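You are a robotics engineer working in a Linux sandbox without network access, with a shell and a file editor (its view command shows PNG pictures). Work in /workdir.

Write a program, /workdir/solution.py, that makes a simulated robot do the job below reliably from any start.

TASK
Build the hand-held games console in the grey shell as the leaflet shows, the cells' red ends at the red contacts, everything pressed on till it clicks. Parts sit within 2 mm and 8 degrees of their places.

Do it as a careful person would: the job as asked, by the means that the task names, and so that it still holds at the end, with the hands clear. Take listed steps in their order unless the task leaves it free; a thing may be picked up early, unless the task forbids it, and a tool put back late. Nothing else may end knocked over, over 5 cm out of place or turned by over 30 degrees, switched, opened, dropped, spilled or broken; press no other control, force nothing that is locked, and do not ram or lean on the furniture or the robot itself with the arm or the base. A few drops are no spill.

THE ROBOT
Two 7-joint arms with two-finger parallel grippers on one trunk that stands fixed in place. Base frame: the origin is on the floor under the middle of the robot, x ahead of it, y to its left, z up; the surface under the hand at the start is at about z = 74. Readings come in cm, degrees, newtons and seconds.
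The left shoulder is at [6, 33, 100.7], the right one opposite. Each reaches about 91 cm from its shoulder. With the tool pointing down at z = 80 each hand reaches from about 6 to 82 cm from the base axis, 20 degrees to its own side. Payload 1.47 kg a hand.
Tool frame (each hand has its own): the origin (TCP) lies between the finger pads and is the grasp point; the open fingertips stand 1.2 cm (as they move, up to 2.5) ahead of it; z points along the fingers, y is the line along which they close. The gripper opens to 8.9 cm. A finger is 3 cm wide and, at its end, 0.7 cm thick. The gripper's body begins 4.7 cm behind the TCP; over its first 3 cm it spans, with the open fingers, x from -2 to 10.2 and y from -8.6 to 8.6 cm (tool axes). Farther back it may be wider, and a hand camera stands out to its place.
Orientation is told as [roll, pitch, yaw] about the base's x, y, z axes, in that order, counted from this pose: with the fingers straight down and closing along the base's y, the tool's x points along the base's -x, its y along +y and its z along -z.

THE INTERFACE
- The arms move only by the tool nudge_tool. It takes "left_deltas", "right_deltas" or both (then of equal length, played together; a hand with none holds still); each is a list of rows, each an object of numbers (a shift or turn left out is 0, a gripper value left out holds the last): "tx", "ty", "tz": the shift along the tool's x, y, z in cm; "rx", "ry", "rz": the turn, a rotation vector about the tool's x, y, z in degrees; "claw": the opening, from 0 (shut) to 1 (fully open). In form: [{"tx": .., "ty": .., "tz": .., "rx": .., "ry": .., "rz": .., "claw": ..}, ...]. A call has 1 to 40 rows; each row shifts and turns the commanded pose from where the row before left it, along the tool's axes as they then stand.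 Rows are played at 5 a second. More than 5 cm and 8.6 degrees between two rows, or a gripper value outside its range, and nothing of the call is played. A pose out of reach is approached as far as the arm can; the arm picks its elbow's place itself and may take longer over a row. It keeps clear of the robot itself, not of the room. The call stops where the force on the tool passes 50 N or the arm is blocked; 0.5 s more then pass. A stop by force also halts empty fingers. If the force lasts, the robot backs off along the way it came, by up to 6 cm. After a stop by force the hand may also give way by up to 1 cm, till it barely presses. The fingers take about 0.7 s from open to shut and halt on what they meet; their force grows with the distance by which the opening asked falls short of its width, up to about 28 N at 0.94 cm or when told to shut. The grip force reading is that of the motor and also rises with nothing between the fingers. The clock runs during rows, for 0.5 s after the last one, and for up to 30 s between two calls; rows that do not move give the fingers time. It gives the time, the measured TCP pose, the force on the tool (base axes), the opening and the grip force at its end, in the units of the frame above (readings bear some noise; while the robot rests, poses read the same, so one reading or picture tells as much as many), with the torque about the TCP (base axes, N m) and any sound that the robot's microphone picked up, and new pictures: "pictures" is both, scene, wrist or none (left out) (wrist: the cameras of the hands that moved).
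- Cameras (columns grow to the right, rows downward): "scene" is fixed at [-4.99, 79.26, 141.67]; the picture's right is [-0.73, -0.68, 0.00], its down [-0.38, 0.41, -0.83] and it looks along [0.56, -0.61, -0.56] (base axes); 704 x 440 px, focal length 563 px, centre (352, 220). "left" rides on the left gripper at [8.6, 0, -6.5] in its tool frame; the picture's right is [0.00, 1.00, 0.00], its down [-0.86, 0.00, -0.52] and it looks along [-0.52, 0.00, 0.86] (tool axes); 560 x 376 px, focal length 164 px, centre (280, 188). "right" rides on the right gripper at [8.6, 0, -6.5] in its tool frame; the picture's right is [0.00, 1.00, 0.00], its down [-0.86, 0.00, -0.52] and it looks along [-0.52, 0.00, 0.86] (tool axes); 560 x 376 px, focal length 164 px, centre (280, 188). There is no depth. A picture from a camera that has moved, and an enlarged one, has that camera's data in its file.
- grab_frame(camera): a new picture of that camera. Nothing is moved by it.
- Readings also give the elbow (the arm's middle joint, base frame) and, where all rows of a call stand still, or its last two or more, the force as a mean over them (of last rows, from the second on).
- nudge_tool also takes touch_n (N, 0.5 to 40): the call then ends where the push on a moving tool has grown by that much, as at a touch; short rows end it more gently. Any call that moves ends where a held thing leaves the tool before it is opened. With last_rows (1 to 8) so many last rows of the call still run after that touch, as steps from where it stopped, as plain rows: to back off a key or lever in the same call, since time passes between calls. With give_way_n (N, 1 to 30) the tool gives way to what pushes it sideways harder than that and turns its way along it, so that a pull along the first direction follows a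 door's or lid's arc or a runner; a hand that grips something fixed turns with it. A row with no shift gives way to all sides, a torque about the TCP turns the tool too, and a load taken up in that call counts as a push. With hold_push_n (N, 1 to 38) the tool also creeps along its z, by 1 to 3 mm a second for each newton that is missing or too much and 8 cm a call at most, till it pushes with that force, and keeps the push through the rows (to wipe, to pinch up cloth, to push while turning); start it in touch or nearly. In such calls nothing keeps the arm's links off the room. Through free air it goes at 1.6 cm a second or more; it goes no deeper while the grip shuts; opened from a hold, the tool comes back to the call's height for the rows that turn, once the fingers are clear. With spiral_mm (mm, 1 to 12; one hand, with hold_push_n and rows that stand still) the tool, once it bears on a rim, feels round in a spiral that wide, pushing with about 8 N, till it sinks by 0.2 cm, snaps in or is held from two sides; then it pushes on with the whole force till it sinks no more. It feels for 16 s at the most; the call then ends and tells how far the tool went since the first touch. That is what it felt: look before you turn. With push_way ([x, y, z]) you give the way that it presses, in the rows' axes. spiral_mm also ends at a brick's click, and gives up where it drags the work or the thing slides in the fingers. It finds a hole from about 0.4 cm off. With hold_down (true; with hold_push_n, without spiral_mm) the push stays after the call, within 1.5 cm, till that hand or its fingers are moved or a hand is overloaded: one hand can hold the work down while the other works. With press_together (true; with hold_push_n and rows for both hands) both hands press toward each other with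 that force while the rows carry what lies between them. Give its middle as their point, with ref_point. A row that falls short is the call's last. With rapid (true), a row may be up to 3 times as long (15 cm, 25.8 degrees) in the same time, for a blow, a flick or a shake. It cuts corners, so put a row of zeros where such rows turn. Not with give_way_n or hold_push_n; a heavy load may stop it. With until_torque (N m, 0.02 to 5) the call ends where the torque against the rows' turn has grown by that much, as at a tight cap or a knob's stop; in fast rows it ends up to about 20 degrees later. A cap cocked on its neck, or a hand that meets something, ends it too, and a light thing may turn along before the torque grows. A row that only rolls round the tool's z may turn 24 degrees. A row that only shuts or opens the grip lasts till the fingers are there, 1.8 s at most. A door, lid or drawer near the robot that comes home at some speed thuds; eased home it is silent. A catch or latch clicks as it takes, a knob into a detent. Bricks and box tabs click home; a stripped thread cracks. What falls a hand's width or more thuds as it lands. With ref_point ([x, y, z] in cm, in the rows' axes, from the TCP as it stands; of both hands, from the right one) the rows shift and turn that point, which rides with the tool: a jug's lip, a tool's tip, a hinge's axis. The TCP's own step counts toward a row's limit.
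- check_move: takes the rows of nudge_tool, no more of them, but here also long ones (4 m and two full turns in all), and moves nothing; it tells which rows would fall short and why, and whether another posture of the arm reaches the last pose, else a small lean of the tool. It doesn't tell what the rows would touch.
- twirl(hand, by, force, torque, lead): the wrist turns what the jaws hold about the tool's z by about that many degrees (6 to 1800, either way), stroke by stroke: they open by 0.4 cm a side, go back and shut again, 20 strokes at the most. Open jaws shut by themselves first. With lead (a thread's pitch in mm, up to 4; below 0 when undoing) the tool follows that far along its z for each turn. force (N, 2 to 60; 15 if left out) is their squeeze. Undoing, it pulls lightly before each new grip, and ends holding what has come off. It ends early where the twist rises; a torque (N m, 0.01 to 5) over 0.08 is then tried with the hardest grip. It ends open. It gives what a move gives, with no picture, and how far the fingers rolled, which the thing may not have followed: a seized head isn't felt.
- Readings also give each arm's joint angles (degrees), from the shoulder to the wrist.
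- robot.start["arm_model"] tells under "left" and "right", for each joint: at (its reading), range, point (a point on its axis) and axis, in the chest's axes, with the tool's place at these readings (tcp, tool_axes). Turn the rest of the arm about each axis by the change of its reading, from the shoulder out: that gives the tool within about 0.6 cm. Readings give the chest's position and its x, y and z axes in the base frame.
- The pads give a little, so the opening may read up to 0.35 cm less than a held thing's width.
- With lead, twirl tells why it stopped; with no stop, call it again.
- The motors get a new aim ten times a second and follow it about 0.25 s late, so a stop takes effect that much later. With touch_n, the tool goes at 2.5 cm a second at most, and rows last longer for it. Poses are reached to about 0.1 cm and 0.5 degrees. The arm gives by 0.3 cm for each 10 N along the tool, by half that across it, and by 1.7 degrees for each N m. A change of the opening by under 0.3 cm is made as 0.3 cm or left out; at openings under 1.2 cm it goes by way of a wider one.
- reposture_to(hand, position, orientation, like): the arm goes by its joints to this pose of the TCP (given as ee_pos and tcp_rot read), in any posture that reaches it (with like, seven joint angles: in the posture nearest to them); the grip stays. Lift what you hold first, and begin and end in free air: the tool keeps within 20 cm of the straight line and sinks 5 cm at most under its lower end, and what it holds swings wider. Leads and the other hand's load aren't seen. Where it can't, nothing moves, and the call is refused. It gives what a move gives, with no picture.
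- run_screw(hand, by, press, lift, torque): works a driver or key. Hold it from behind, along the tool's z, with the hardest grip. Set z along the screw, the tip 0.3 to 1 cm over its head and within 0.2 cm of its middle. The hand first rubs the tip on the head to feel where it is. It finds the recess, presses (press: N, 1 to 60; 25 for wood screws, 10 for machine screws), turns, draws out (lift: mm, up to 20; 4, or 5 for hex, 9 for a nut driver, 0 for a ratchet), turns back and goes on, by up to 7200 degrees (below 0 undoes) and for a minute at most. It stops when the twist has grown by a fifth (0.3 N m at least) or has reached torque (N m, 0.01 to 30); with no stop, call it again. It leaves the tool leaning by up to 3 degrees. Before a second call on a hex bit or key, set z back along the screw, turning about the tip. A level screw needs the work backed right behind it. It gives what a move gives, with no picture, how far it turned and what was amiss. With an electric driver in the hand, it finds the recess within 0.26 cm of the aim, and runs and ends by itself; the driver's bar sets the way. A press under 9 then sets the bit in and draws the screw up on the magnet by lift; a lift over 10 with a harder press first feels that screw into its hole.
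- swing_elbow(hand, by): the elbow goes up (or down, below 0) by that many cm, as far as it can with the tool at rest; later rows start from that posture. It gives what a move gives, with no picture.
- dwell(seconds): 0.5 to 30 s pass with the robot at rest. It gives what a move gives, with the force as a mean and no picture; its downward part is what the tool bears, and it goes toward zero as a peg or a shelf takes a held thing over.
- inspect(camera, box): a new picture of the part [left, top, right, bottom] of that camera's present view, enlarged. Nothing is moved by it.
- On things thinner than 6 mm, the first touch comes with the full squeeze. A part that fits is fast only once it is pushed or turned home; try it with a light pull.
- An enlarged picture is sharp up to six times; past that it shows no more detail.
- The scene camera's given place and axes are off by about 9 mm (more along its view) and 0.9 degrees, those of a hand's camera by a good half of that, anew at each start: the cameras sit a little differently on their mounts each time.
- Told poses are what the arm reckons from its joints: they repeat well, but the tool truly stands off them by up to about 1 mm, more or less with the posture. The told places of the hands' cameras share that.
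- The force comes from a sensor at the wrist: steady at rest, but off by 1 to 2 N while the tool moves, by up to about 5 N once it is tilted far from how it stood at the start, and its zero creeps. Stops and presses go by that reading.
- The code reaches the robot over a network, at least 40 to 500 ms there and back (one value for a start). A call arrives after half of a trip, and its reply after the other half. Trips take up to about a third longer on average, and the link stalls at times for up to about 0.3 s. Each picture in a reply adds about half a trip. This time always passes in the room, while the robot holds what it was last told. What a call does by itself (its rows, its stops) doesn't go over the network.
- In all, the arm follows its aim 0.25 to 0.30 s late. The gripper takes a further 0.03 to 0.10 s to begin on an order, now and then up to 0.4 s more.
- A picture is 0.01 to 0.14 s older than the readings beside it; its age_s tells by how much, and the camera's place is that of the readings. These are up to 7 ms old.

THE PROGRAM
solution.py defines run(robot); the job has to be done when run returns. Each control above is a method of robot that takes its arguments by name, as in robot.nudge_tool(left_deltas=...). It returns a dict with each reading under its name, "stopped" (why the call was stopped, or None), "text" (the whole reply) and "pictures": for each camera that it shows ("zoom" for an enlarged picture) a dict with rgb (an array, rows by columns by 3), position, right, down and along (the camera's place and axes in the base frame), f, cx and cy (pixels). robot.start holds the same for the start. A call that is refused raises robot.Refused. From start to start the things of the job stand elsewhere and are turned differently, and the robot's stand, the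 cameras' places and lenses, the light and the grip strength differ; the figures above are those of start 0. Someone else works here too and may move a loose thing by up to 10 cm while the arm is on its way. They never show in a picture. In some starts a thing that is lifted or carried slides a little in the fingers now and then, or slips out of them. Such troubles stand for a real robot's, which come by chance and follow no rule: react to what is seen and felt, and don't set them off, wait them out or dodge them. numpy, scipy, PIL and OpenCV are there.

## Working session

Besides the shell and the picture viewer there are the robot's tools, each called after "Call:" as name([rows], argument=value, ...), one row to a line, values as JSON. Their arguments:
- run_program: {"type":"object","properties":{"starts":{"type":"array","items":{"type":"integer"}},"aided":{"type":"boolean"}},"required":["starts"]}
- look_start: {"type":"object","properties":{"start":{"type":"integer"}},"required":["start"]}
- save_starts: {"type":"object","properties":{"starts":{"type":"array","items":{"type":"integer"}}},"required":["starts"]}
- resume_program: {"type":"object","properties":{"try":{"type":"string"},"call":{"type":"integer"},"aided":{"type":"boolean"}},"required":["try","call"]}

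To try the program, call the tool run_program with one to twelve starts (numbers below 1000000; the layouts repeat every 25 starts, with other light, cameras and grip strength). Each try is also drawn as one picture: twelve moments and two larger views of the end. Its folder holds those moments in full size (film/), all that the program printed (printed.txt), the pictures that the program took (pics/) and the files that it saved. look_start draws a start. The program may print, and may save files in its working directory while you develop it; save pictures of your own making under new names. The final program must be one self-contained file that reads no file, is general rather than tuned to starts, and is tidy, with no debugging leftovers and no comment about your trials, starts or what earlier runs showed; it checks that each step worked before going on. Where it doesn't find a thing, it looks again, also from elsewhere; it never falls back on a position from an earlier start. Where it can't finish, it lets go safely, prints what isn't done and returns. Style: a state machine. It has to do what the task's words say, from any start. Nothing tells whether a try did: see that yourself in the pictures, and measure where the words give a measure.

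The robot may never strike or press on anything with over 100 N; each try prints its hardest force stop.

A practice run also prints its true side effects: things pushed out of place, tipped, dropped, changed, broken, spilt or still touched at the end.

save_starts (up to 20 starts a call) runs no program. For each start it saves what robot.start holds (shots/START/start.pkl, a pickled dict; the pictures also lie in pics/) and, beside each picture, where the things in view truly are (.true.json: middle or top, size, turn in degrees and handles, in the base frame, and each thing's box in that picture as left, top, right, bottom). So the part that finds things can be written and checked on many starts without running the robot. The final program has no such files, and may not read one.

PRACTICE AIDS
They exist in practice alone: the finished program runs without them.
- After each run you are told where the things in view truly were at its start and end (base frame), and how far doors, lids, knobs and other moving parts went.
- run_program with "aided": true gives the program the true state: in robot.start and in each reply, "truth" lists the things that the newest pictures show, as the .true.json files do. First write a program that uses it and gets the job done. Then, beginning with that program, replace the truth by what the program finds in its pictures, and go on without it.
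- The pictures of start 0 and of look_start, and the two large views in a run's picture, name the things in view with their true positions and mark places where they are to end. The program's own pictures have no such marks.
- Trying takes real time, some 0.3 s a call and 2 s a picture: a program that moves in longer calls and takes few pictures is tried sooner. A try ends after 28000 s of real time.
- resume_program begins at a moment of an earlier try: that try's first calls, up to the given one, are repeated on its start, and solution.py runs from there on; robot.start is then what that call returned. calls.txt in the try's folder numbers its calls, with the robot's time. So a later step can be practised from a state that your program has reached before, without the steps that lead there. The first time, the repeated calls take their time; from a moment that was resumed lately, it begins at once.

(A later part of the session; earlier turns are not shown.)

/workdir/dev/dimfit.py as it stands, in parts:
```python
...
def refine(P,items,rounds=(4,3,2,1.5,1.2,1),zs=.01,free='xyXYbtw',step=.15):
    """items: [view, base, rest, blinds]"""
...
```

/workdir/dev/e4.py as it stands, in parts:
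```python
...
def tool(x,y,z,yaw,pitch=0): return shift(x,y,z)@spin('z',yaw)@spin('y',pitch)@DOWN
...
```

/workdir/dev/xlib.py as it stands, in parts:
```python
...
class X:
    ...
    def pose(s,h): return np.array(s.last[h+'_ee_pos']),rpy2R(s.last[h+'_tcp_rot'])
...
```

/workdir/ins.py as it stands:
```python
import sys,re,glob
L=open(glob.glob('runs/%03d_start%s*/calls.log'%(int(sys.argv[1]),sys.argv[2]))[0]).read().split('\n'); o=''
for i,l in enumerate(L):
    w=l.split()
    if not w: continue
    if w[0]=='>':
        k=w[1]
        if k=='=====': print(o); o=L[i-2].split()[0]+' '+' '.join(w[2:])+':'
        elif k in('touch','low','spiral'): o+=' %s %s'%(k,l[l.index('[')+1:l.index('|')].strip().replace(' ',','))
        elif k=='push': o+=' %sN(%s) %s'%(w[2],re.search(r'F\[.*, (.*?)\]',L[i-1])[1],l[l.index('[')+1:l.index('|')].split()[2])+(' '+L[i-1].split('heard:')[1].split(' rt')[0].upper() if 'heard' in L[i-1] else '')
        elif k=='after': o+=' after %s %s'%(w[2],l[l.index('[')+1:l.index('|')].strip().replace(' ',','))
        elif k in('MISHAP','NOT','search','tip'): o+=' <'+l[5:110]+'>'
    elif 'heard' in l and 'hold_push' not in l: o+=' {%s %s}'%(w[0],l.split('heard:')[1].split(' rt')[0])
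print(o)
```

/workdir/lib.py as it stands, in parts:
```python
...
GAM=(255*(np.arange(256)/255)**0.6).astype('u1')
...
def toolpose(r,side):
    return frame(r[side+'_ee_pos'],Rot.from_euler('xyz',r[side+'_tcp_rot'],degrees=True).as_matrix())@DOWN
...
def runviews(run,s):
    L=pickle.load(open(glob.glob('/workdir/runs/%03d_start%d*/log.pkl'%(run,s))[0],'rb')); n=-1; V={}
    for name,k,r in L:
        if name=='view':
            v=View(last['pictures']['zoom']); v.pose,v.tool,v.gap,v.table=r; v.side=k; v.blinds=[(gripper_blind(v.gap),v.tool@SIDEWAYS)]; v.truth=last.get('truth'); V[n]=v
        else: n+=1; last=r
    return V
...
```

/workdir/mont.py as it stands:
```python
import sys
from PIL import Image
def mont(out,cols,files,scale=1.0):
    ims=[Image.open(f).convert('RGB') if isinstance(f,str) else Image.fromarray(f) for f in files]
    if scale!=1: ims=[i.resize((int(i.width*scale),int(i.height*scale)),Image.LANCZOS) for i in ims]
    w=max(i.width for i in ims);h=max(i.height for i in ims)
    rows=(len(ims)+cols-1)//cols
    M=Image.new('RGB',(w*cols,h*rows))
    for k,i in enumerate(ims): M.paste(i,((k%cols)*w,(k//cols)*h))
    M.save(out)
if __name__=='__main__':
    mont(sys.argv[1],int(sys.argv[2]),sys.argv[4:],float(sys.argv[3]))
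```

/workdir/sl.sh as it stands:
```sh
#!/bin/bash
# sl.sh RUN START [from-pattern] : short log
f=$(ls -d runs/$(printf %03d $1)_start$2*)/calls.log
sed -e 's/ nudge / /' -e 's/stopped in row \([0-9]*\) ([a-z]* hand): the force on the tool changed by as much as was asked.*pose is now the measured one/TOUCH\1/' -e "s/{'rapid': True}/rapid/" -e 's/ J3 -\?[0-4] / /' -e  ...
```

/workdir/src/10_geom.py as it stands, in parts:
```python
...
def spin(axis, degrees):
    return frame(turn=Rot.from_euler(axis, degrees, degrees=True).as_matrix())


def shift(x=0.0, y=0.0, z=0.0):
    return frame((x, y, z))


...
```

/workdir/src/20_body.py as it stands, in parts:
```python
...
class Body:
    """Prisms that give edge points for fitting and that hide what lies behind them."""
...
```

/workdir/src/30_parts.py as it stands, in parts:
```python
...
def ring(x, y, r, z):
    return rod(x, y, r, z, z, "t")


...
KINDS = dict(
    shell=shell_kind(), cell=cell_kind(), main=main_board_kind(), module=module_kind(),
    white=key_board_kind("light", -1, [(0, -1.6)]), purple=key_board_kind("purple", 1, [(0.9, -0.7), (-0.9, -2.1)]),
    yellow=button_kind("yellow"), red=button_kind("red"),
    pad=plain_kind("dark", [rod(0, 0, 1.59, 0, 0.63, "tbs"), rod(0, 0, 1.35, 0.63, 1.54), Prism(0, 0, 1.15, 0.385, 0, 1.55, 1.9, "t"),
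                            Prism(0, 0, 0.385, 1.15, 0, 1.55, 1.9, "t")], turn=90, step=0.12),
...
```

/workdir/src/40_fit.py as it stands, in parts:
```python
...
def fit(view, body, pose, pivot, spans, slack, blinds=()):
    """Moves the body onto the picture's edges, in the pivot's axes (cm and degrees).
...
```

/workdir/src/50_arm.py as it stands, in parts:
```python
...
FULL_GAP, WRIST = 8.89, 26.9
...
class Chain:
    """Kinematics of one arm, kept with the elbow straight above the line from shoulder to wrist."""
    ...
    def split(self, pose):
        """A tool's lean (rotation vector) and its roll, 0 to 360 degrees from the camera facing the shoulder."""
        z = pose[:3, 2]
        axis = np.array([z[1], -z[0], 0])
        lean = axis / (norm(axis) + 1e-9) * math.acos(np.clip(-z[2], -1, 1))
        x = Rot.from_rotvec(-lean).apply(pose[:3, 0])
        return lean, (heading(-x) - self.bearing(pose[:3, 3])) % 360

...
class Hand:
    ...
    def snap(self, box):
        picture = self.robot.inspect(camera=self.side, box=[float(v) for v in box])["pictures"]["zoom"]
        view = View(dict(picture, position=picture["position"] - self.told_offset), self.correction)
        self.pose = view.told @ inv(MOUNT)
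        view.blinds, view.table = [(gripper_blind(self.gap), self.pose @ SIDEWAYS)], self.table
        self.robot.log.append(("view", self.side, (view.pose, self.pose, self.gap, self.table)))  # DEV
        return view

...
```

View /workdir/runs/011_start1/film.png

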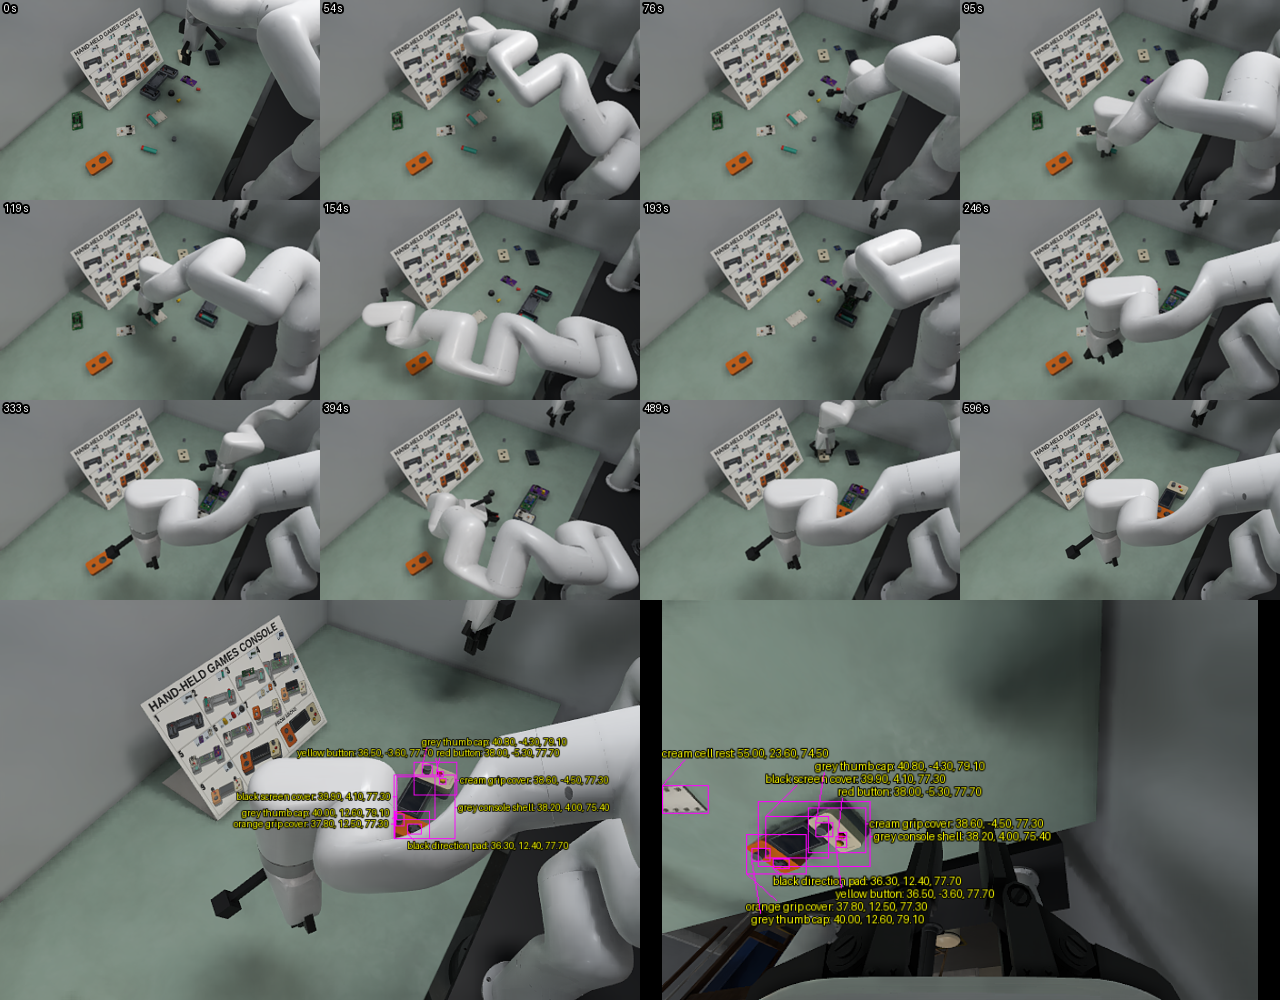

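```bash
cd /workdir
sed -i "s/.split(' rt')\[0\].upper()/.split(' rt')[0].split('|')[0].upper()/" ins.py; python ins.py 11 4 | cut -c1-330 | head -12; python ins.py 11 6 | cut -c1-400; ls runs/003*/pics runs/004*/pics | head -40
```

```text
 <tip 2.5814707870601623 gap 3.44> <tip 2.071470787060157 gap 3.44> <tip 1.9308564211286532 gap 3.56> <tip 1.6245239398926659 gap 3.48>
#49 left cell seat left 0.4: low -0.01,-0.04,1.84 touch 0.10,-0.09,1.26 6N(5.9) 1.21 12N(10.5) 1.20 20N(18.4) 1.21 30N(29.3) 1.17 spiral 0.29,-0.51,0.97 after 0.52 0.48,-0.15,1.01
> right cell seat left 0.8: low 0.04,-0.08,1.25 touch 0.00,-0.05,0.58 6N(5.9) 0.53 12N(8.4) -0.02  SNAP after 0.72 0.18,-0.01,-0.25
> main board seat left 0.5: touch 0.00,-0.05,-0.04 6N(4.6) -0.06 12N(12.0) -0.11 20N(19.5) -0.13 30N(28.7) -0.14 spiral 0.25,0.22,-0.11 after 0.79 0.33,0.18,0.19
> computer module seat right 1.1: touch -0.03,0.00,0.11 6N(6.9) 0.07 12N(11.0) 0.03 20N(19.3) -0.09  SNAP after 0.65 -0.10,0.12,0.16
> white key board stage left 1.6:
#145 white key board seat left 0.8: touch 0.19,0.23,1.35 6N(6.1) 1.37 12N(11.3) 1.31 20N(19.6) 1.25 30N(28.8) 1.01 spiral 0.86,0.39,0.70 after 0.24 0.30,-0.30,0.00
> purple key board seat right 0.7: touch 0.02,-0.08,0.39 6N(6.0) 0.37 12N(12.1) 0.36 20N(19.8) 0.28 30N(29.2) 0.14 spiral -0.55,0.32,0.12 after 0.38 -0.22,0.35,0.28
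> yellow button stage right 1.1: <MISHAP stopped in row 12 (right hand): the arm was blocked (forearm on something outside); the commanded > {#194  thud} <search [(0.84, 'lying', array([ 78.22, -26.11])), (0.8, 'lying', array([ 78.53, -26.23])), (0.8, 'upright>
> yellow button stage right 0.7: <MISHAP stopped in row 13 (right hand): the arm was blocked (forearm on something outside); the commanded > {#203  thud | hardest press of base, trunk or arm so far: 51 N} <search [(0.82, 'lying', array([ 75.36, -27.13])), (0.79, 'lying', array([ 75.32, -27.08])), (0.74, 'uprig>
> yellow button stage right 0.3:
#215 yellow button stage right 0.0: <MISHAP stopped in row 19 (right hand): the arm was blocked; the commanded pose is now the measured one> <search [(0.89, 'upright', array([43.86, -8.56])), (0.68, 'lying', array([44.19, -8.34])), (0.66, 'lying',>
 <tip 2.562227018346576 gap 3.45> <tip 2.088492855834888 gap 3.4> <tip 1.833753592781135 gap 3.47> <tip 1.603753592781131 gap 3.47>
#49 left cell seat left 0.3: low 0.03,-0.03,1.25 touch -0.02,-0.03,0.65 6N(5.6) 0.47 12N(9.3) -0.04  SNAP after 0.8 -0.55,-0.04,-0.84
> right cell seat left 0.9: low 0.04,0.01,1.77 touch 0.15,0.03,1.31 6N(5.9) 1.27 12N(12.0) 1.27 20N(18.1) 1.24 30N(30.8) 1.24 spiral 0.43,-0.52,0.90 after 0.43 -0.10,-0.06,-0.27
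> main board stage left 1.6:
#105 main board seat left 0.4: touch 0.03,-0.03,0.58 6N(5.6) 0.53 12N(11.9) 0.50 20N(19.8) 0.49 30N(31.3) -0.11 spiral 0.17,0.17,-0.11 after 0.78 0.19,0.01,0.20
> computer module stage right 2.3:
> computer module stage right 2.4:
> computer module stage right 2.9:
> computer module stage right 4.7:
> computer module stage left 5.5: <MISHAP stopped in row 9 (right hand): the arm was blocked; the commanded pose is now the measured one> <search []>
runs/003_start0/pics:
000_left.json
000_left.png
000_right.json
000_right.png
000_scene.json
000_scene.png
001_zoom.json
001_zoom.png
002_zoom.json
002_zoom.png
003_zoom.json
003_zoom.png
004_zoom.json
004_zoom.png
005_zoom.json
005_zoom.png
006_zoom.json
006_zoom.png
007_zoom.json
007_zoom.png
008_zoom.json
008_zoom.png
009_zoom.json
009_zoom.png
010_zoom.json
010_zoom.png
011_zoom.json
011_zoom.png

runs/004_start0/pics:
000_left.json
000_left.png
000_right.json
000_right.png
000_scene.json
000_scene.png
003_left.json
003_left.png
004_zoom.json
```

```bash
cd /workdir && cat > t.py <<'E'
from lib import *
f=sorted(glob.glob('runs/003_start0/pics/*zoom.png')+glob.glob('runs/004_start0/pics/*zoom.png')); print(len(f)); mont('v/a.png',5,f[:20],.5)
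E
python t.py; ./sl.sh 11 4 | sed -n '/left cell/,/right cell/p' | cut -c1-140 | head -24; ./sl.sh 11 6 | sed -n '/right cell/,/main board/p' | cut -c1-140 | head -24
```

```text
19
   > ===== left cell seat left 0.4
#50 t88.5 rapid l n10 [47.36 30.66 80.87] [0.0 0.1 86.4] F[0.6 0.2 0.4] g3.28/0 J3 -10 J7 -92 
   > relocate cell [(0.93 0.78) (0.93 0.77)] [-0.07 0.07 -0.00 | 0.0 0.0 -0.1]
#52 t90.2  l n3 [47.44 30.64 79.56] [0.0 0.1 86.4] F[0.7 0.1 0.1] g3.28/0 J3 -10 J7 -92 
#53 t92.0 touch_n: 6 l n6 [47.46 30.72 77.01] [0.0 0.1 86.4] F[0.5 -0.3 -0.3] g3.28/0 J3 -9 J7 -94 
#54 t93.0  l n1 [47.46 30.71 76.99] [0.0 0.1 86.4] F[0.5 -0.4 -0.3] g1.80/28 J3 -9 J7 -94 
   > grasp off [-0.01 -0.00 -0.02 | 0.0 0.1 -0.1]
#55 t94.0  l n2 [47.42 30.71 78.49] [0.0 0.1 86.4] F[0.1 0.2 -0.6] g1.80/28 J3 -9 J7 -93 
#56 t97.2 rapid l n13 [39.11 12.45 82.18] [0.1 0.2 179.7] F[0.2 -0.1 -0.4] g1.80/28 J3 8 J7 31 
   > held cell 0.53 134 [0.03 -0.05 -0.00 | 0.0 0.4 -0.0]
   > shell 0.54 673 [-0.10 0.04 0.00 | -0.0 0.0 0.0] z 74.00
#58 t98.8  l n4 [38.91 12.36 80.63] [0.0 -0.1 -179.8] F[0.2 0.0 -0.3] g1.80/28 J3 8 J7 33 
   > held cell 0.69 124 [-0.20 0.03 0.00 | 0.0 0.9 -0.6]
   > shell 0.56 621 [-0.01 -0.01 0.00 | 0.0 -0.0 0.3] z 74.00
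#60 t100.2  l n3 [39.24 12.39 79.85] [0.2 -1.2 179.7] F[0.6 -0.1 -0.2] g1.80/27 J3 8 J7 31 
   > entry [-0.00 -0.06 2.58 | -0.2 0.1 0.0]
#61 t101.9 touch_n: 3 l n6 [39.24 12.39 79.11] [-0.2 -1.4 179.7] F[0.1 -0.3 0.5] g1.80/28 J3 8 J7 32 stopped in row 6 (left hand): the force
   > low [-0.01 -0.04 1.84 | 0.2 0.3 0.0]
#62 t102.9  l n1 [39.24 12.39 79.11] [-0.2 -1.4 179.7] F[0.1 -0.2 0.0] g2.20/0 J3 8 J7 32 
#63 t104.3  l n4 [39.13 12.41 81.59] [-0.2 -1.4 179.7] F[0.5 -0.2 -0.5] g2.20/0 J3 8 J7 31 
#65 t105.6  l n1 [39.14 12.4 81.58] [-0.2 -1.4 179.7] F[0.4 -0.1 -0.3] g0.00/22 J3 8 J7 31 
#66 t108.0 touch_n: 3 l n14 [39.18 12.36 79.82] [-0.1 -0.7 -179.8] F[0.4 -0.2 0.3] g0.00/22 J3 8 J7 32 stopped in row 10 (left hand): the fo
   > touch [0.10 -0.09 1.26 | 0.1 0.7 -0.1]
#67 t109.6 hold_push_n: 6 l n5 [39.21 12.32 79.77] [0.0 -0.3 -179.8] F[-0.9 0.0 5.9] g0.00/22 J3 8 J7 32 
   > ===== right cell seat left 0.9
#71 t134.9 rapid l n10 [50.51 27.64 80.92] [0.0 0.1 168.2] F[-0.3 -0.1 0.0] g3.29/0 J3 9 J7 -3 
   > relocate cell [(0.9 0.7) (0.9 0.7)] [0.03 0.12 -0.00 | -0.0 -0.0 -0.1]
#73 t137.2  l n3 [50.53 27.49 79.58] [0.0 0.1 167.7] F[-0.1 0.3 0.1] g3.29/0 J3 9 J7 -3 
#74 t139.2 touch_n: 6 l n6 [50.65 27.62 76.96] [0.0 0.1 168.2] F[0.2 0.0 0.2] g3.29/0 J3 8 J7 -2 
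#75 t140.4  l n1 [50.64 27.61 76.95] [0.0 0.0 168.1] F[0.0 0.2 0.4] g1.84/28 J3 8 J7 -2 
   > grasp off [-0.01 -0.04 0.02 | 0.0 -0.0 -0.2]
#76 t141.6  l n2 [50.63 27.61 78.42] [0.0 0.1 168.1] F[-0.2 0.1 -0.4] g1.84/28 J3 9 J7 -2 
#77 t146.1 rapid l n18 [36.04 -4.42 82.11] [-0.1 0.0 -179.5] F[0.0 0.0 -0.2] g1.79/28 J3 25 J7 59 
   > held cell 0.65 134 [-0.32 0.02 0.00 | -0.0 0.3 -0.1]
   > shell 0.58 698 [0.02 -0.01 0.01 | 0.0 -0.0 -0.6] z 74.02
#79 t148.2  l n4 [36.5 -4.52 80.7] [0.2 -0.4 180.0] F[-0.3 0.1 -0.2] g1.79/28 J3 25 J7 59 
   > held cell 0.64 133 [0.01 -0.00 0.00 | -0.0 0.3 -0.0]
   > shell 0.49 589 [0.02 -0.01 0.00 | 0.0 0.0 -0.0] z 74.02
#81 t150.2  l n3 [36.41 -4.47 79.83] [-0.2 -0.7 180.0] F[0.1 0.1 -0.4] g1.79/28 J3 24 J7 59 
   > entry [-0.12 0.02 2.58 | 0.2 0.1 0.2]
#82 t152.2 touch_n: 3 l n6 [36.57 -4.48 79.02] [-0.2 -0.7 179.5] F[0.0 0.2 0.9] g1.79/28 J3 24 J7 59 stopped in row 6 (left hand): the force
   > low [0.04 0.01 1.77 | 0.2 0.1 -0.3]
#83 t153.5  l n1 [36.49 -4.41 79.03] [-0.2 -0.7 179.5] F[0.0 0.1 0.4] g2.21/0 J3 24 J7 59 
#84 t155.1  l n4 [36.43 -4.47 81.51] [-0.2 -0.6 179.4] F[-0.1 0.3 -0.3] g2.21/0 J3 25 J7 58 
#86 t156.8  l n1 [36.44 -4.45 81.5] [-0.2 -0.7 179.5] F[-0.2 0.3 -0.1] g0.00/22 J3 25 J7 58 
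#87 t159.3 touch_n: 3 l n14 [36.39 -4.46 79.89] [0.1 -0.4 179.5] F[-0.1 0.2 0.5] g0.00/22 J3 24 J7 59 stopped in row 9 (left hand): the forc
   > touch [0.15 0.03 1.31 | -0.1 0.4 -0.2]
#88 t161.2 hold_push_n: 6 l n5 [36.4 -4.59 79.85] [0.2 -0.2 179.4] F[-2.1 0.8 5.9] g0.00/22 J3 24 J7 59 
```

View /workdir/v/a.png

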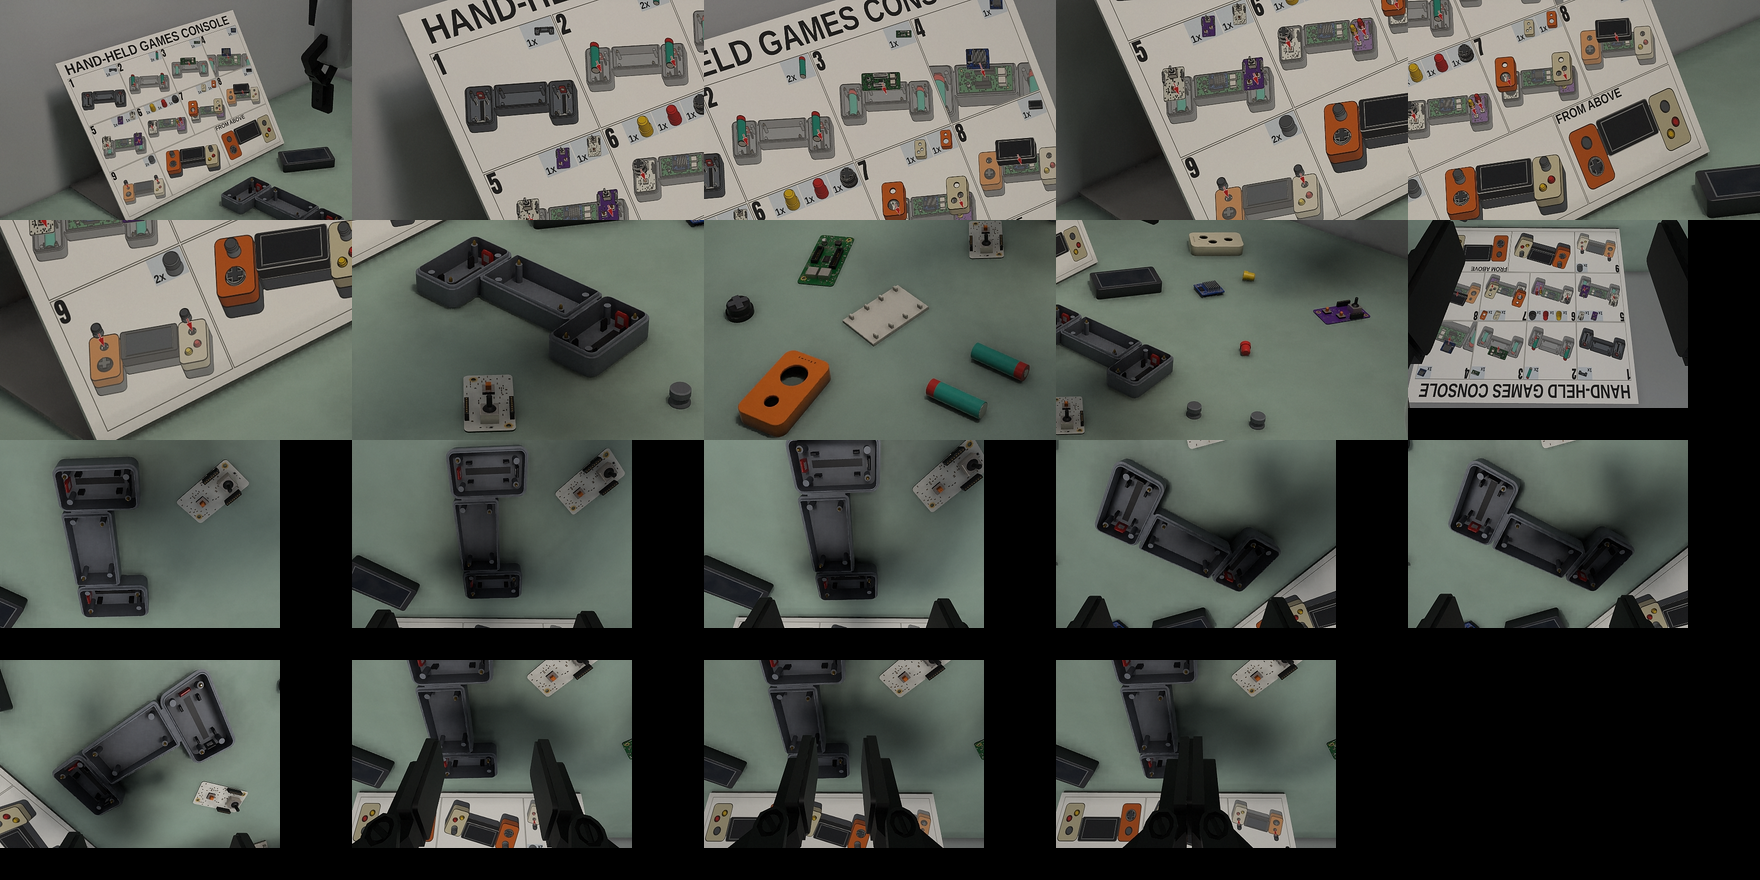

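```bash
cd /workdir && cat > elb.py <<'E'
from lib import *
L=pickle.load(open(glob.glob('runs/%03d_start%s*/log.pkl'%(int(sys.argv[1]),sys.argv[2]))[0],'rb')); side=sys.argv[3]; n=-1
st=L[0][2]; ch=Chain(st['arm_model'][side],np.array(st['chest position'])); last=None
for name,k,r in L:
    if name=='view': continue
    n+=1
    if (side+'_deltas' in k and k.get('rapid') or name in('swing_elbow','reposture_to') and k['hand']==side) and int(sys.argv[4])<=n<=int(sys.argv[5]):
        T=toolpose(r,side); lean,roll=ch.split(T); e=np.array(r[side+'_elbow'])-ch.shoulder; w=T[:3,3]-WRIST*T[:3,2]-ch.shoulder; w/=norm(w); s=np.cross([0,0,1],w); s/=norm(s); u=np.cross(w,s)
        print(n,name[:3],T[:3,3].round().astype(int),'lean%.0f roll%.0f'%(math.degrees(norm(lean)),roll),np.round(r[side+'_joint angles']).astype(int),'swing %.0f'%math.degrees(math.atan2(e@s,e@u)),'ey %.0f'%r[side+'_elbow'][1],'STOP' if r['stopped'] else '')
E
python elb.py 11 7 right 0 150; python elb.py 11 1 left 0 260;  python elb.py 11 4 right 0 215
```

```text
1 nud [ 42 -20  97] lean0 roll160 [ 10 -17   9 133   3  63  17] swing 3 ey -33 
5 nud [ 53 -20  96] lean10 roll164 [  8  -3   8 124  -3  49  19] swing 0 ey -32 
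7 nud [ 66 -20  94] lean26 roll168 [  8  14   6 114 -14  28  24] swing -3 ey -31 
9 nud [ 44 -32  97] lean0 roll168 [  0 -17   2 134   0  63  12] swing 1 ey -33 
25 nud [49  4 81] lean0 roll109 [ 25  31  17 104 -12  47  79] swing -10 ey -23 
31 nud [44  2 79] lean0 roll127 [ 24  25  20 117 -13  40  62] swing -10 ey -24 
36 nud [52  3 81] lean0 roll223 [ 11  37  31  98 -24  51 -28] swing -21 ey -26 
51 nud [ 44 -32  97] lean0 roll222 [-21 -19  20 135   8  63 -49] swing 7 ey -30 
115 nud [ 51 -22  81] lean0 roll146 [-17  15  31 129 -12  39  43] swing -8 ey -34 
121 nud [44  2 83] lean0 roll306 [-11  35  60 114 -39  53 -99] swing -33 ey -32 
133 nud [ 44 -14  90] lean0 roll304 [ -76   14  105  132  -17   54 -111] swing -15 ey -38 STOP
136 nud [ 44 -15  91] lean2 roll304 [ -81   16  111  132  -21   55 -108] swing -16 ey -38 STOP
139 nud [ 43 -15  91] lean4 roll305 [ -86   14  117  133  -20   55 -108] swing -14 ey -38 STOP
142 nud [ 43 -15  91] lean4 roll305 [ -92   14  121  134  -20   56 -108] swing -13 ey -38 STOP
145 nud [ 43 -16  92] lean5 roll305 [ -97   14  126  134  -19   56 -108] swing -12 ey -38 STOP
148 nud [ 43 -17  92] lean5 roll305 [-103   14  130  134  -18   57 -109] swing -12 ey -37 STOP
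10 nud [42  8 97] lean0 roll215 [ 21  -6  13 123   2  63  34] swing -2 ey 31 
14 nud [53  8 96] lean10 roll208 [ 19   6  11 114  -8  52  34] swing 2 ey 29 
16 nud [66  8 94] lean26 roll202 [ 20  21   6 102 -22  35  40] swing 5 ey 27 
18 nud [66 38 94] lean26 roll175 [-10  11   5 117   3  26  -8] swing 1 ey 34 
20 nud [53 38 96] lean10 roll174 [-10  -6   4 128   2  48  -8] swing -1 ey 33 
22 nud [42 38 97] lean0 roll172 [-11 -21   3 137   1  63  -9] swing -1 ey 32 
24 nud [67  5 81] lean0 roll114 [ 14  51  17  69 -14  62 -59] swing 16 ey 25 
30 nud [38  4 79] lean0 roll132 [ 16  12  26 137 -10  32 -41] swing 6 ey 28 
35 nud [36 13 81] lean0 roll214 [  9  -3  26 150   3  32  32] swing -1 ey 30 
50 nud [49 38 81] lean0 roll187 [-10   8   3 136   0  36   8] swing 0 ey 34 
56 nud [36 12 82] lean0 roll215 [ 10  -5  24 150   4  35  31] swing -2 ey 31 
71 nud [56 26 81] lean0 roll169 [ -2  19  11 121  -5  40  -7] swing 4 ey 33 
77 nud [36 -5 82] lean0 roll232 [ 28  16  24 125  -9  41  58] swing 7 ey 25 
92 nud [83 44 81] lean35 roll129 [-27  67  26  53   9  46 -68] swing 20 ey 44 
98 nud [48 39 79] lean35 roll81 [ -69   27   47  128   17   48 -125] swing 18 ey 47 
103 nud [48 38 81] lean0 roll263 [-42   9  36 138  -9  35  90] swing 6 ey 37 
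109 nud [38  4 82] lean1 roll132 [-14  10  56 137 -13  37 -38] swing 9 ey 31 
123 nud [42 48 97] lean0 roll132 [-44 -16  20 132   6  64 -54] swing -6 ey 29 
143 nud [62 35 81] lean0 roll40 [ -28   32   29  106  -21   47 -127] swing 17 ey 40 
149 nud [37 12 82] lean0 roll214 [ -5  -4  38 148   5  35  31] swing -3 ey 30 
163 nud [42 48 97] lean0 roll213 [-29 -15   6 133   2  63  31] swing -2 ey 31 
185 nud [51  9 81] lean14 roll107 [  8  27  27 112 -31  54 -47] swing 14 ey 28 
191 nud [48 22 78] lean60 roll55 [ -33   56   40   92    7   87 -137] swing 32 ey 45 
196 nud [47 21 81] lean0 roll182 [-10   8  26 138  -5  36   6] swing 4 ey 32 
202 nud [35 -4 83] lean0 roll173 [ 10  15  43 128 -15  42   4] swing 11 ey 28 
212 nud [46 -2 81] lean14 roll67 [  6  29  42 116 -47  48 -76] swing 23 ey 28 
218 nud [48 22 78] lean60 roll55 [ -40   61   49   92   -1   87 -130] swing 42 ey 48 
223 nud [47 21 81] lean0 roll197 [-17   8  33 137  -7  36  22] swing 5 ey 33 
229 nud [37 -5 83] lean0 roll187 [  6  21  47 122 -22  46  23] swing 17 ey 28 
239 nud [56  8 81] lean0 roll221 [  2  31  27 105 -19  48  54] swing 16 ey 30 
245 nud [35 12 83] lean0 roll216 [  0  -9  35 150   8  38  30] swing -5 ey 30 
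258 nud [62 53 81] lean0 roll230 [-26  34   8  97  -6  49  54] swing 5 ey 42 
1 nud [ 42 -20  97] lean0 roll160 [ 16 -17   3 133   1  63  19] swing 1 ey -34 
5 nud [ 53 -20  96] lean10 roll164 [ 14  -3   2 124  -4  49  19] swing -0 ey -32 
7 nud [ 66 -20  94] lean26 roll168 [ 13  14   0 113 -12  28  22] swing -1 ey -30 
9 nud [ 44 -32  97] lean0 roll168 [  6 -18  -4 134  -1  63  13] swing -1 ey -34 
116 nud [51 -4 81] lean0 roll315 [  22   25   11  112   -7   44 -131] swing -5 ey -26 
122 nud [42  3 83] lean0 roll223 [ 42  18   4 118  -2  44 -41] swing -1 ey -23 
134 nud [ 44 -32  97] lean0 roll221 [ 16 -18 -14 134  -5  64 -37] swing -5 ey -35 
167 nud [ 57 -20  81] lean0 roll67 [ 21  24  -8 114   5  43 109] swing 4 ey -28 
173 nud [41 -5 82] lean0 roll138 [ 28  10  11 132  -2  39  44] swing -2 ey -28 
187 nud [ 72 -22  81] lean14 roll341 [  -8   42   22   91  -30   40 -141] swing -20 ey -34 
193 nud [ 57 -16  84] lean34 roll313 [ -20   44   37   87    4   76 -140] swing -25 ey -38 STOP
194 nud [ 58 -17  92] lean0 roll313 [ -13   19   34  104  -12   61 -124] swing -12 ey -33 
196 nud [ 78 -26  81] lean14 roll333 [  -7   54   22   69  -32   50 -135] swing -24 ey -34 
202 nud [ 58 -16  85] lean37 roll307 [ -16   46   32   80    6   82 -135] swing -22 ey -37 STOP
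203 nud [ 58 -16  92] lean0 roll307 [  -9   18   30  104  -11   60 -120] swing -11 ey -32 
205 nud [ 75 -27  81] lean0 roll153 [ 7 57 -3 58  3 66 25] swing 3 ey -30 
211 nud [ 52 -16  78] lean0 roll99 [ 28  20  -7 124   5  36  77] swing 3 ey -27 
```

```bash
cd /workdir && ./sl.sh 11 6 | sed -n '/computer module/,$p' | cut -c1-200 | head -32; grep -i repost runs/006_start0/calls.txt | head -12 | cut -c1-200; head -8 runs/006_start0/calls.txt | cut -c1-200
```

```text
   > ===== computer module stage right 2.3
#126 t262.1 rapid l n13 [41.8 48.04 97.23] [-0.1 -0.1 156.7] F[0.0 0.3 -0.2] g4.05/0 J3 -12 J7 -43 
#127 t265.9 rapid r n14 [76.27 3.06 81.57] [-0.1 27.8 -151.4] F[-1.2 0.2 -0.4] g3.73/0 J3 18 J7 10 
   > relocate module [(0.78 0.71) (0.78 0.71)] [0.02 0.02 0.00 | -0.0 0.0 0.1]
#129 t268.2  r n3 [76.16 3.08 80.12] [-0.1 27.8 -151.4] F[-1.3 0.3 -0.4] g3.73/0 J3 18 J7 10 
#130 t270.2 touch_n: 6 r n6 [76.35 3.01 77.47] [0.4 28.4 -151.2] F[-1.3 0.2 -0.3] g3.73/0 J3 16 J7 11 
#131 t271.6  r n1 [76.35 3.01 77.49] [0.4 28.4 -151.2] F[-1.2 0.2 -0.3] g0.00/21 J3 16 J7 11 
#132 t273.0  r n1 [76.35 3.01 77.49] [0.4 28.4 -151.2] F[-1.3 0.2 -0.4] g3.68/0 J3 16 J7 11 
#133 t274.3  r n2 [76.3 2.97 80.42] [0.4 28.4 -151.2] F[-1.2 0.1 -0.4] g3.68/0 J3 17 J7 10 
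#134 t276.3 rapid r n6 [76.25 3.0 81.56] [0.0 27.9 -151.4] F[-1.3 0.1 -0.8] g3.68/0 J3 18 J7 10 
   > relocate module [(0.53 0.34) (0.79 0.66)] [0.34 -0.63 0.00 | -0.0 -0.0 10.7]
   > choose at 135
   > ===== computer module stage right 2.4
#136 t280.6 rapid r n6 [77.02 2.36 81.45] [-0.2 28.0 -140.2] F[-1.4 0.2 -0.7] g3.68/0 J3 25 J7 -7 
   > relocate module [(0.81 0.7) (0.81 0.7)] [-0.01 -0.01 0.00 | 0.0 0.0 -0.2]
#138 t282.9  r n3 [77.16 2.27 80.12] [-0.2 28.0 -141.2] F[-1.4 0.0 -0.5] g3.68/0 J3 24 J7 -6 
#139 t284.9 touch_n: 6 r n6 [76.96 2.42 77.48] [0.3 27.9 -140.4] F[-1.4 0.0 -0.6] g3.68/0 J3 23 J7 -6 
#140 t286.1  r n1 [76.95 2.41 77.48] [0.3 27.8 -140.4] F[-1.5 0.0 -0.6] g0.00/22 J3 23 J7 -6 
#141 t287.6  r n1 [76.95 2.4 77.47] [0.3 27.8 -140.4] F[-1.4 0.0 -0.7] g3.68/0 J3 23 J7 -6 
#142 t288.8  r n2 [76.98 2.3 80.44] [0.3 27.8 -140.5] F[-1.3 0.0 -0.7] g3.68/0 J3 26 J7 -5 
#143 t290.9 rapid r n6 [77.0 2.39 81.46] [-0.2 28.1 -140.9] F[-1.5 0.1 -0.6] g3.68/0 J3 26 J7 -5 
   > relocate module [(0.8 0.69) (0.8 0.69)] [0.13 0.02 0.00 | 0.0 -0.0 -1.1]
#145 t293.2  r n3 [77.09 2.51 79.99] [-0.2 28.1 -142.0] F[-1.5 0.0 -0.6] g3.68/0 J3 25 J7 -4 
#146 t295.2 touch_n: 6 r n6 [77.1 2.45 77.57] [0.4 28.0 -141.7] F[-1.4 0.0 -0.6] g3.68/0 J3 24 J7 -4 
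#147 t296.7  r n1 [77.14 2.4 77.59] [0.4 28.0 -141.7] F[-1.3 0.0 -0.7] g0.00/22 J3 24 J7 -4 
#148 t298.1  r n1 [77.14 2.4 77.59] [0.4 28.0 -141.7] F[-1.4 -0.1 -0.6] g3.68/0 J3 24 J7 -4 
#149 t299.3  r n2 [77.15 2.41 80.59] [0.4 28.0 -141.7] F[-1.4 0.0 -1.0] g3.68/0 J3 24 J7 -4 
#150 t301.5 rapid r n6 [77.15 2.47 81.49] [-0.2 27.7 -142.0] F[-1.4 0.0 -0.7] g3.68/0 J3 24 J7 -4 
   > relocate module [(0.78 0.65) (0.78 0.65) (0.71 0.6)] [0.01 -0.01 0.00 | -0.0 0.0 0.1]
#152 t303.8  r n3 [77.1 2.42 80.01] [-0.2 28.2 -142.0] F[-1.5 0.2 -0.6] g3.68/0 J3 24 J7 -4 
#153 t305.9 touch_n: 6 r n6 [77.06 2.47 77.54] [0.3 28.2 -141.7] F[-1.4 0.1 -0.6] g3.68/0 J3 23 J7 -4 
#154 t307.3  r n1 [77.07 2.47 77.54] [0.4 28.2 -141.7] F[-1.3 0.0 -0.7] g0.00/22 J3 23 J7 -4 
1 1.4 s reposture_to
2 3.0 s reposture_to
4 5.8 s reposture_to
6 8.5 s reposture_to
8 11.2 s reposture_to
10 13.1 s reposture_to
12 15.9 s reposture_to
14 18.5 s reposture_to
16 21.2 s reposture_to
18 23.7 s reposture_to
20 28.3 s reposture_to
22 30.5 s reposture_to
1 1.4 s reposture_to
2 3.0 s reposture_to
3 3.1 s inspect
4 5.8 s reposture_to
5 5.9 s inspect
6 8.5 s reposture_to
7 8.6 s inspect
8 11.2 s reposture_to
```

```bash
cd /workdir && cat >> lib.py <<'E'
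def tagged(run,s,tag):
    """(call, words, view) for each note with this tag, with the view taken last"""
    V=runviews(run,s); out=[]; n=None; title=None
    for l in open(glob.glob('/workdir/runs/%03d_start%d*/calls.log'%(run,s))[0]):
        w=l.split()
        if l[0]=='#' and w[2]=='inspe': n=int(w[0][1:])
        if w[0]=='>' and w[1]==tag: out.append((n,w[2:],V[n]))
    return out
E
cat > t.py <<'E'
from lib import *
H=tagged(11,1,'held')[1::2]; print([(n,w[0],w[1]) for n,w,v in H])
mont('v/a.png',4,[GAM[v.rgb] for n,w,v in H[1:13]],.85)
E
python t.py
```

```text
[(59, 'cell', '0.61'), (80, 'cell', '0.55'), (112, 'main', '0.64'), (133, 'module', '0.7'), (152, 'white', '0.58'), (173, 'purple', '0.74'), (205, 'yellow', '0.73'), (232, 'red', '0.69'), (248, 'pad', '0.59'), (267, 'orange', '0.56'), (286, 'cream', '0.59'), (304, 'screen', '0.74'), (324, 'cap', '0.54'), (342, 'cap', '0.72')]
```

View /workdir/v/a.png

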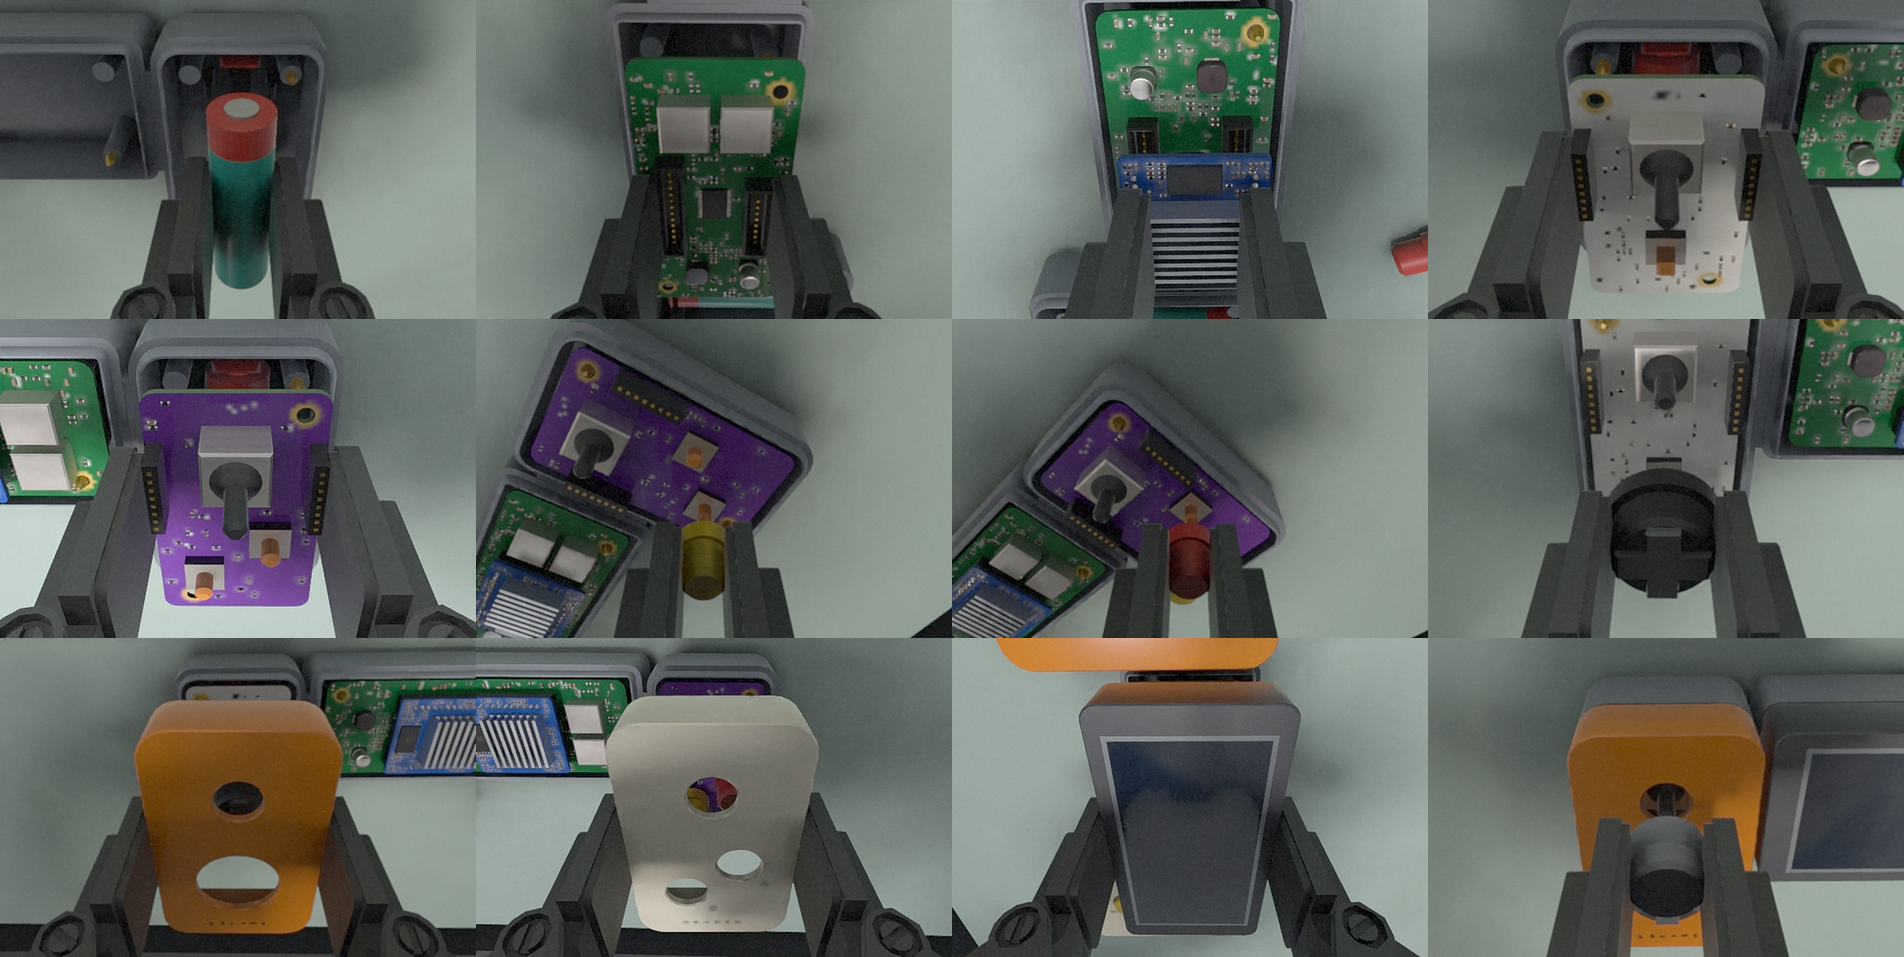

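```bash
cd /workdir && cat > t.py <<'E'
from dev.dimfit import *
R=[x for s in (1,4,6,7) for x in tagged(11,s,'relocate')]
M={k:list(KINDS[k].body.prisms) for k in KINDS}
M['cell']+= [ring(0,0,.8,-3.26),ring(0,0,.42,3.25)]
for name in sys.argv[1:]:
    items=[]; k=KINDS[name]
    for n,w,v in R:
        if w[0]!=name and not(name=='red' and w[0]=='yellow'): continue
        ts=[t for t in v.truth if KIND.get(t['name'])==w[0]]
        if not ts: continue
        t=min(ts,key=lambda t:norm(np.array(t['centre'])-v.tool[:3,3]))
        if t['foot_top_z'][0]>74.05 or v.tool[2,2]>-.95: continue
        st='lying' if name=='cell' or t['tilt']>50 else 'upright'
        if name=='red' and st=='lying': continue
        B=shift(*t['centre'][:2],74)@spin('z',t['yaw']+(90 if name=='cell' else 0)); rest=k.stances[st]
        f=fit(v,Body(M[name],.15),B@rest,B,(.15,.15,0,0,0,1),(1,1,0,0,0,3))
        if f.score>.4: items.append([v,f.pose@inv(rest),rest,[]])
    items=items[:8]; print(name,len(items)); 
    if items: refine(M[name],items,zs=.003,step=.1,free='XYbtw' if name in('cell','red','cap') else 'xyXYbtw')
E
python t.py cell main module white purple red pad orange cream screen cap
```

```text
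cell 7
[0.92 0.92 0.87 0.93 0.89 0.89 0.88] z [74. 74. 74. 74. 74. 74. 74.]
    -0.00 0.00 0.89 0.89 0.89 -3.24 2.23 tbs 
    0.00 -0.00 0.91 0.91 0.91 2.39 3.22 ts 
    -0.00 -0.00 0.88 0.88 0.88 -3.24 -3.24 t 
    -0.00 0.00 0.47 0.47 0.47 3.31 3.31 t 
main 5
[0.9  0.9  0.91 0.89 0.91] z [74. 74. 74. 74. 74.]
    0.00 0.00 4.76 2.27 0.40 0.35 0.35 tb 
    3.09 0.79 0.73 0.69 0.00 0.41 1.02 tb 
    3.09 -0.79 0.72 0.68 0.00 0.39 1.02 tb 
    0.01 1.28 1.81 0.41 0.00 0.47 0.94 tbs 
    -0.40 -1.28 1.41 0.41 0.00 0.45 0.94 tbs 
    -4.18 1.69 0.16 0.16 0.16 0.32 0.32 t 
    3.89 -1.69 0.17 0.17 0.17 0.33 0.33 t 
module 3
[0.91 0.94 0.89] z [74. 74. 74.]
    -0.01 0.00 2.01 1.79 0.20 0.82 0.82 tb 
    0.41 0.00 1.11 1.10 0.00 0.68 1.49 ts 
    -1.39 -0.00 0.40 0.63 0.00 0.68 0.94 t 
white 4
[0.91 0.91 0.9  0.92] z [74.   74.01 74.   73.99]
    0.00 -0.05 2.26 4.02 0.40 -0.03 -0.03 tb 
    -0.00 2.34 0.81 0.81 0.00 0.17 1.15 tbs 
    0.00 2.21 0.58 0.58 0.58 1.14 1.14 t 
    0.00 2.13 0.23 0.23 0.23 1.50 2.55 s 
    -2.06 1.40 0.13 1.13 0.00 0.15 0.81 ts 
    2.06 1.42 0.13 1.12 0.00 0.15 0.85 ts 
    -0.00 -1.63 0.57 0.58 0.00 0.10 0.32 tb 
    0.00 -1.63 0.24 0.24 0.24 0.50 1.00 s 
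    -1.63 3.39 0.18 0.18 0.18 0.02 0.02 t 
    1.33 -3.40 0.15 0.15 0.15 -0.04 -0.04 t 
purple 3
[0.93 0.95 0.89] z [74. 74. 74.]
    -0.00 0.00 2.19 3.90 0.40 0.21 0.21 tb 
    -0.00 2.21 0.82 0.82 0.00 0.24 1.22 tbs 
    -0.00 2.22 0.58 0.58 0.58 1.28 1.28 t 
    -0.00 2.20 0.22 0.22 0.22 1.50 2.55 s 
    -2.02 1.42 0.13 1.10 0.00 0.15 1.07 ts 
    2.02 1.38 0.13 1.09 0.00 0.15 1.04 ts 
    0.90 -0.70 0.58 0.59 0.00 0.36 0.52 tb 
    -0.90 -2.11 0.58 0.59 0.00 0.33 0.51 tb 
    0.90 -0.72 0.22 0.22 0.22 0.50 1.00 s 
    -0.90 -2.11 0.22 0.22 0.22 0.50 1.00 s 
    1.60 3.33 0.18 0.18 0.18 0.25 0.25 t 
    -1.30 -3.32 0.18 0.18 0.18 0.20 0.20 t 
red 5
[0.73 0.78 0.8  0.72 0.79] z [74. 74. 74. 74. 74.]
    -0.00 -0.00 0.77 0.77 0.77 0.07 0.70 tbs 
    0.00 0.00 0.65 0.65 0.65 0.65 1.74 ts 
    -0.00 -0.00 0.50 0.50 0.50 1.72 1.95 t 
pad 3
[0.77 0.8  0.79] z [74. 74. 74.]
    0.00 -0.00 1.59 1.59 1.59 0.06 0.70 tbs 
    -0.00 0.00 1.35 1.35 1.35 0.63 1.60 ts 
    0.00 0.01 1.16 0.40 0.00 1.55 1.90 t 
    -0.00 -0.01 0.39 1.16 0.00 1.55 1.96 t 
orange 3
[0.89 0.81 0.88] z [74. 74. 74.]
    -0.01 -0.14 2.91 4.77 1.00 -0.69 1.43 tbs 
    0.00 2.34 0.69 0.69 0.69 1.55 1.55 t 
    0.01 -1.60 1.40 1.40 1.40 1.53 1.53 t 
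cream 3
[0.9  0.95 0.8 ] z [74.   73.99 74.01]
    0.00 -0.01 2.81 4.63 1.00 0.15 1.91 tbs 
    0.00 2.24 0.69 0.69 0.69 1.79 1.79 t 
    0.90 -0.70 0.69 0.69 0.69 1.79 1.79 t 
    -0.91 -2.13 0.70 0.70 0.70 1.80 1.80 t 
screen 4
[0.91 0.9  0.86 0.84] z [73.99 74.   74.   74.01]
    0.00 0.00 5.60 2.94 0.50 -0.09 1.76 tbs 
    -0.01 -0.00 4.66 2.47 0.00 1.79 1.79 t 
    0.01 0.00 4.52 2.27 0.00 1.84 1.84 t 
cap 6
[0.78 0.77 0.81 0.82 0.67 0.86] z [74. 74. 74. 74. 74. 74.]
    -0.00 0.00 1.01 1.01 1.01 0.05 0.10 b 
    0.00 -0.00 0.96 0.96 0.96 0.93 1.52 tbs 
    0.00 -0.00 0.84 0.84 0.84 1.52 1.67 t 
```

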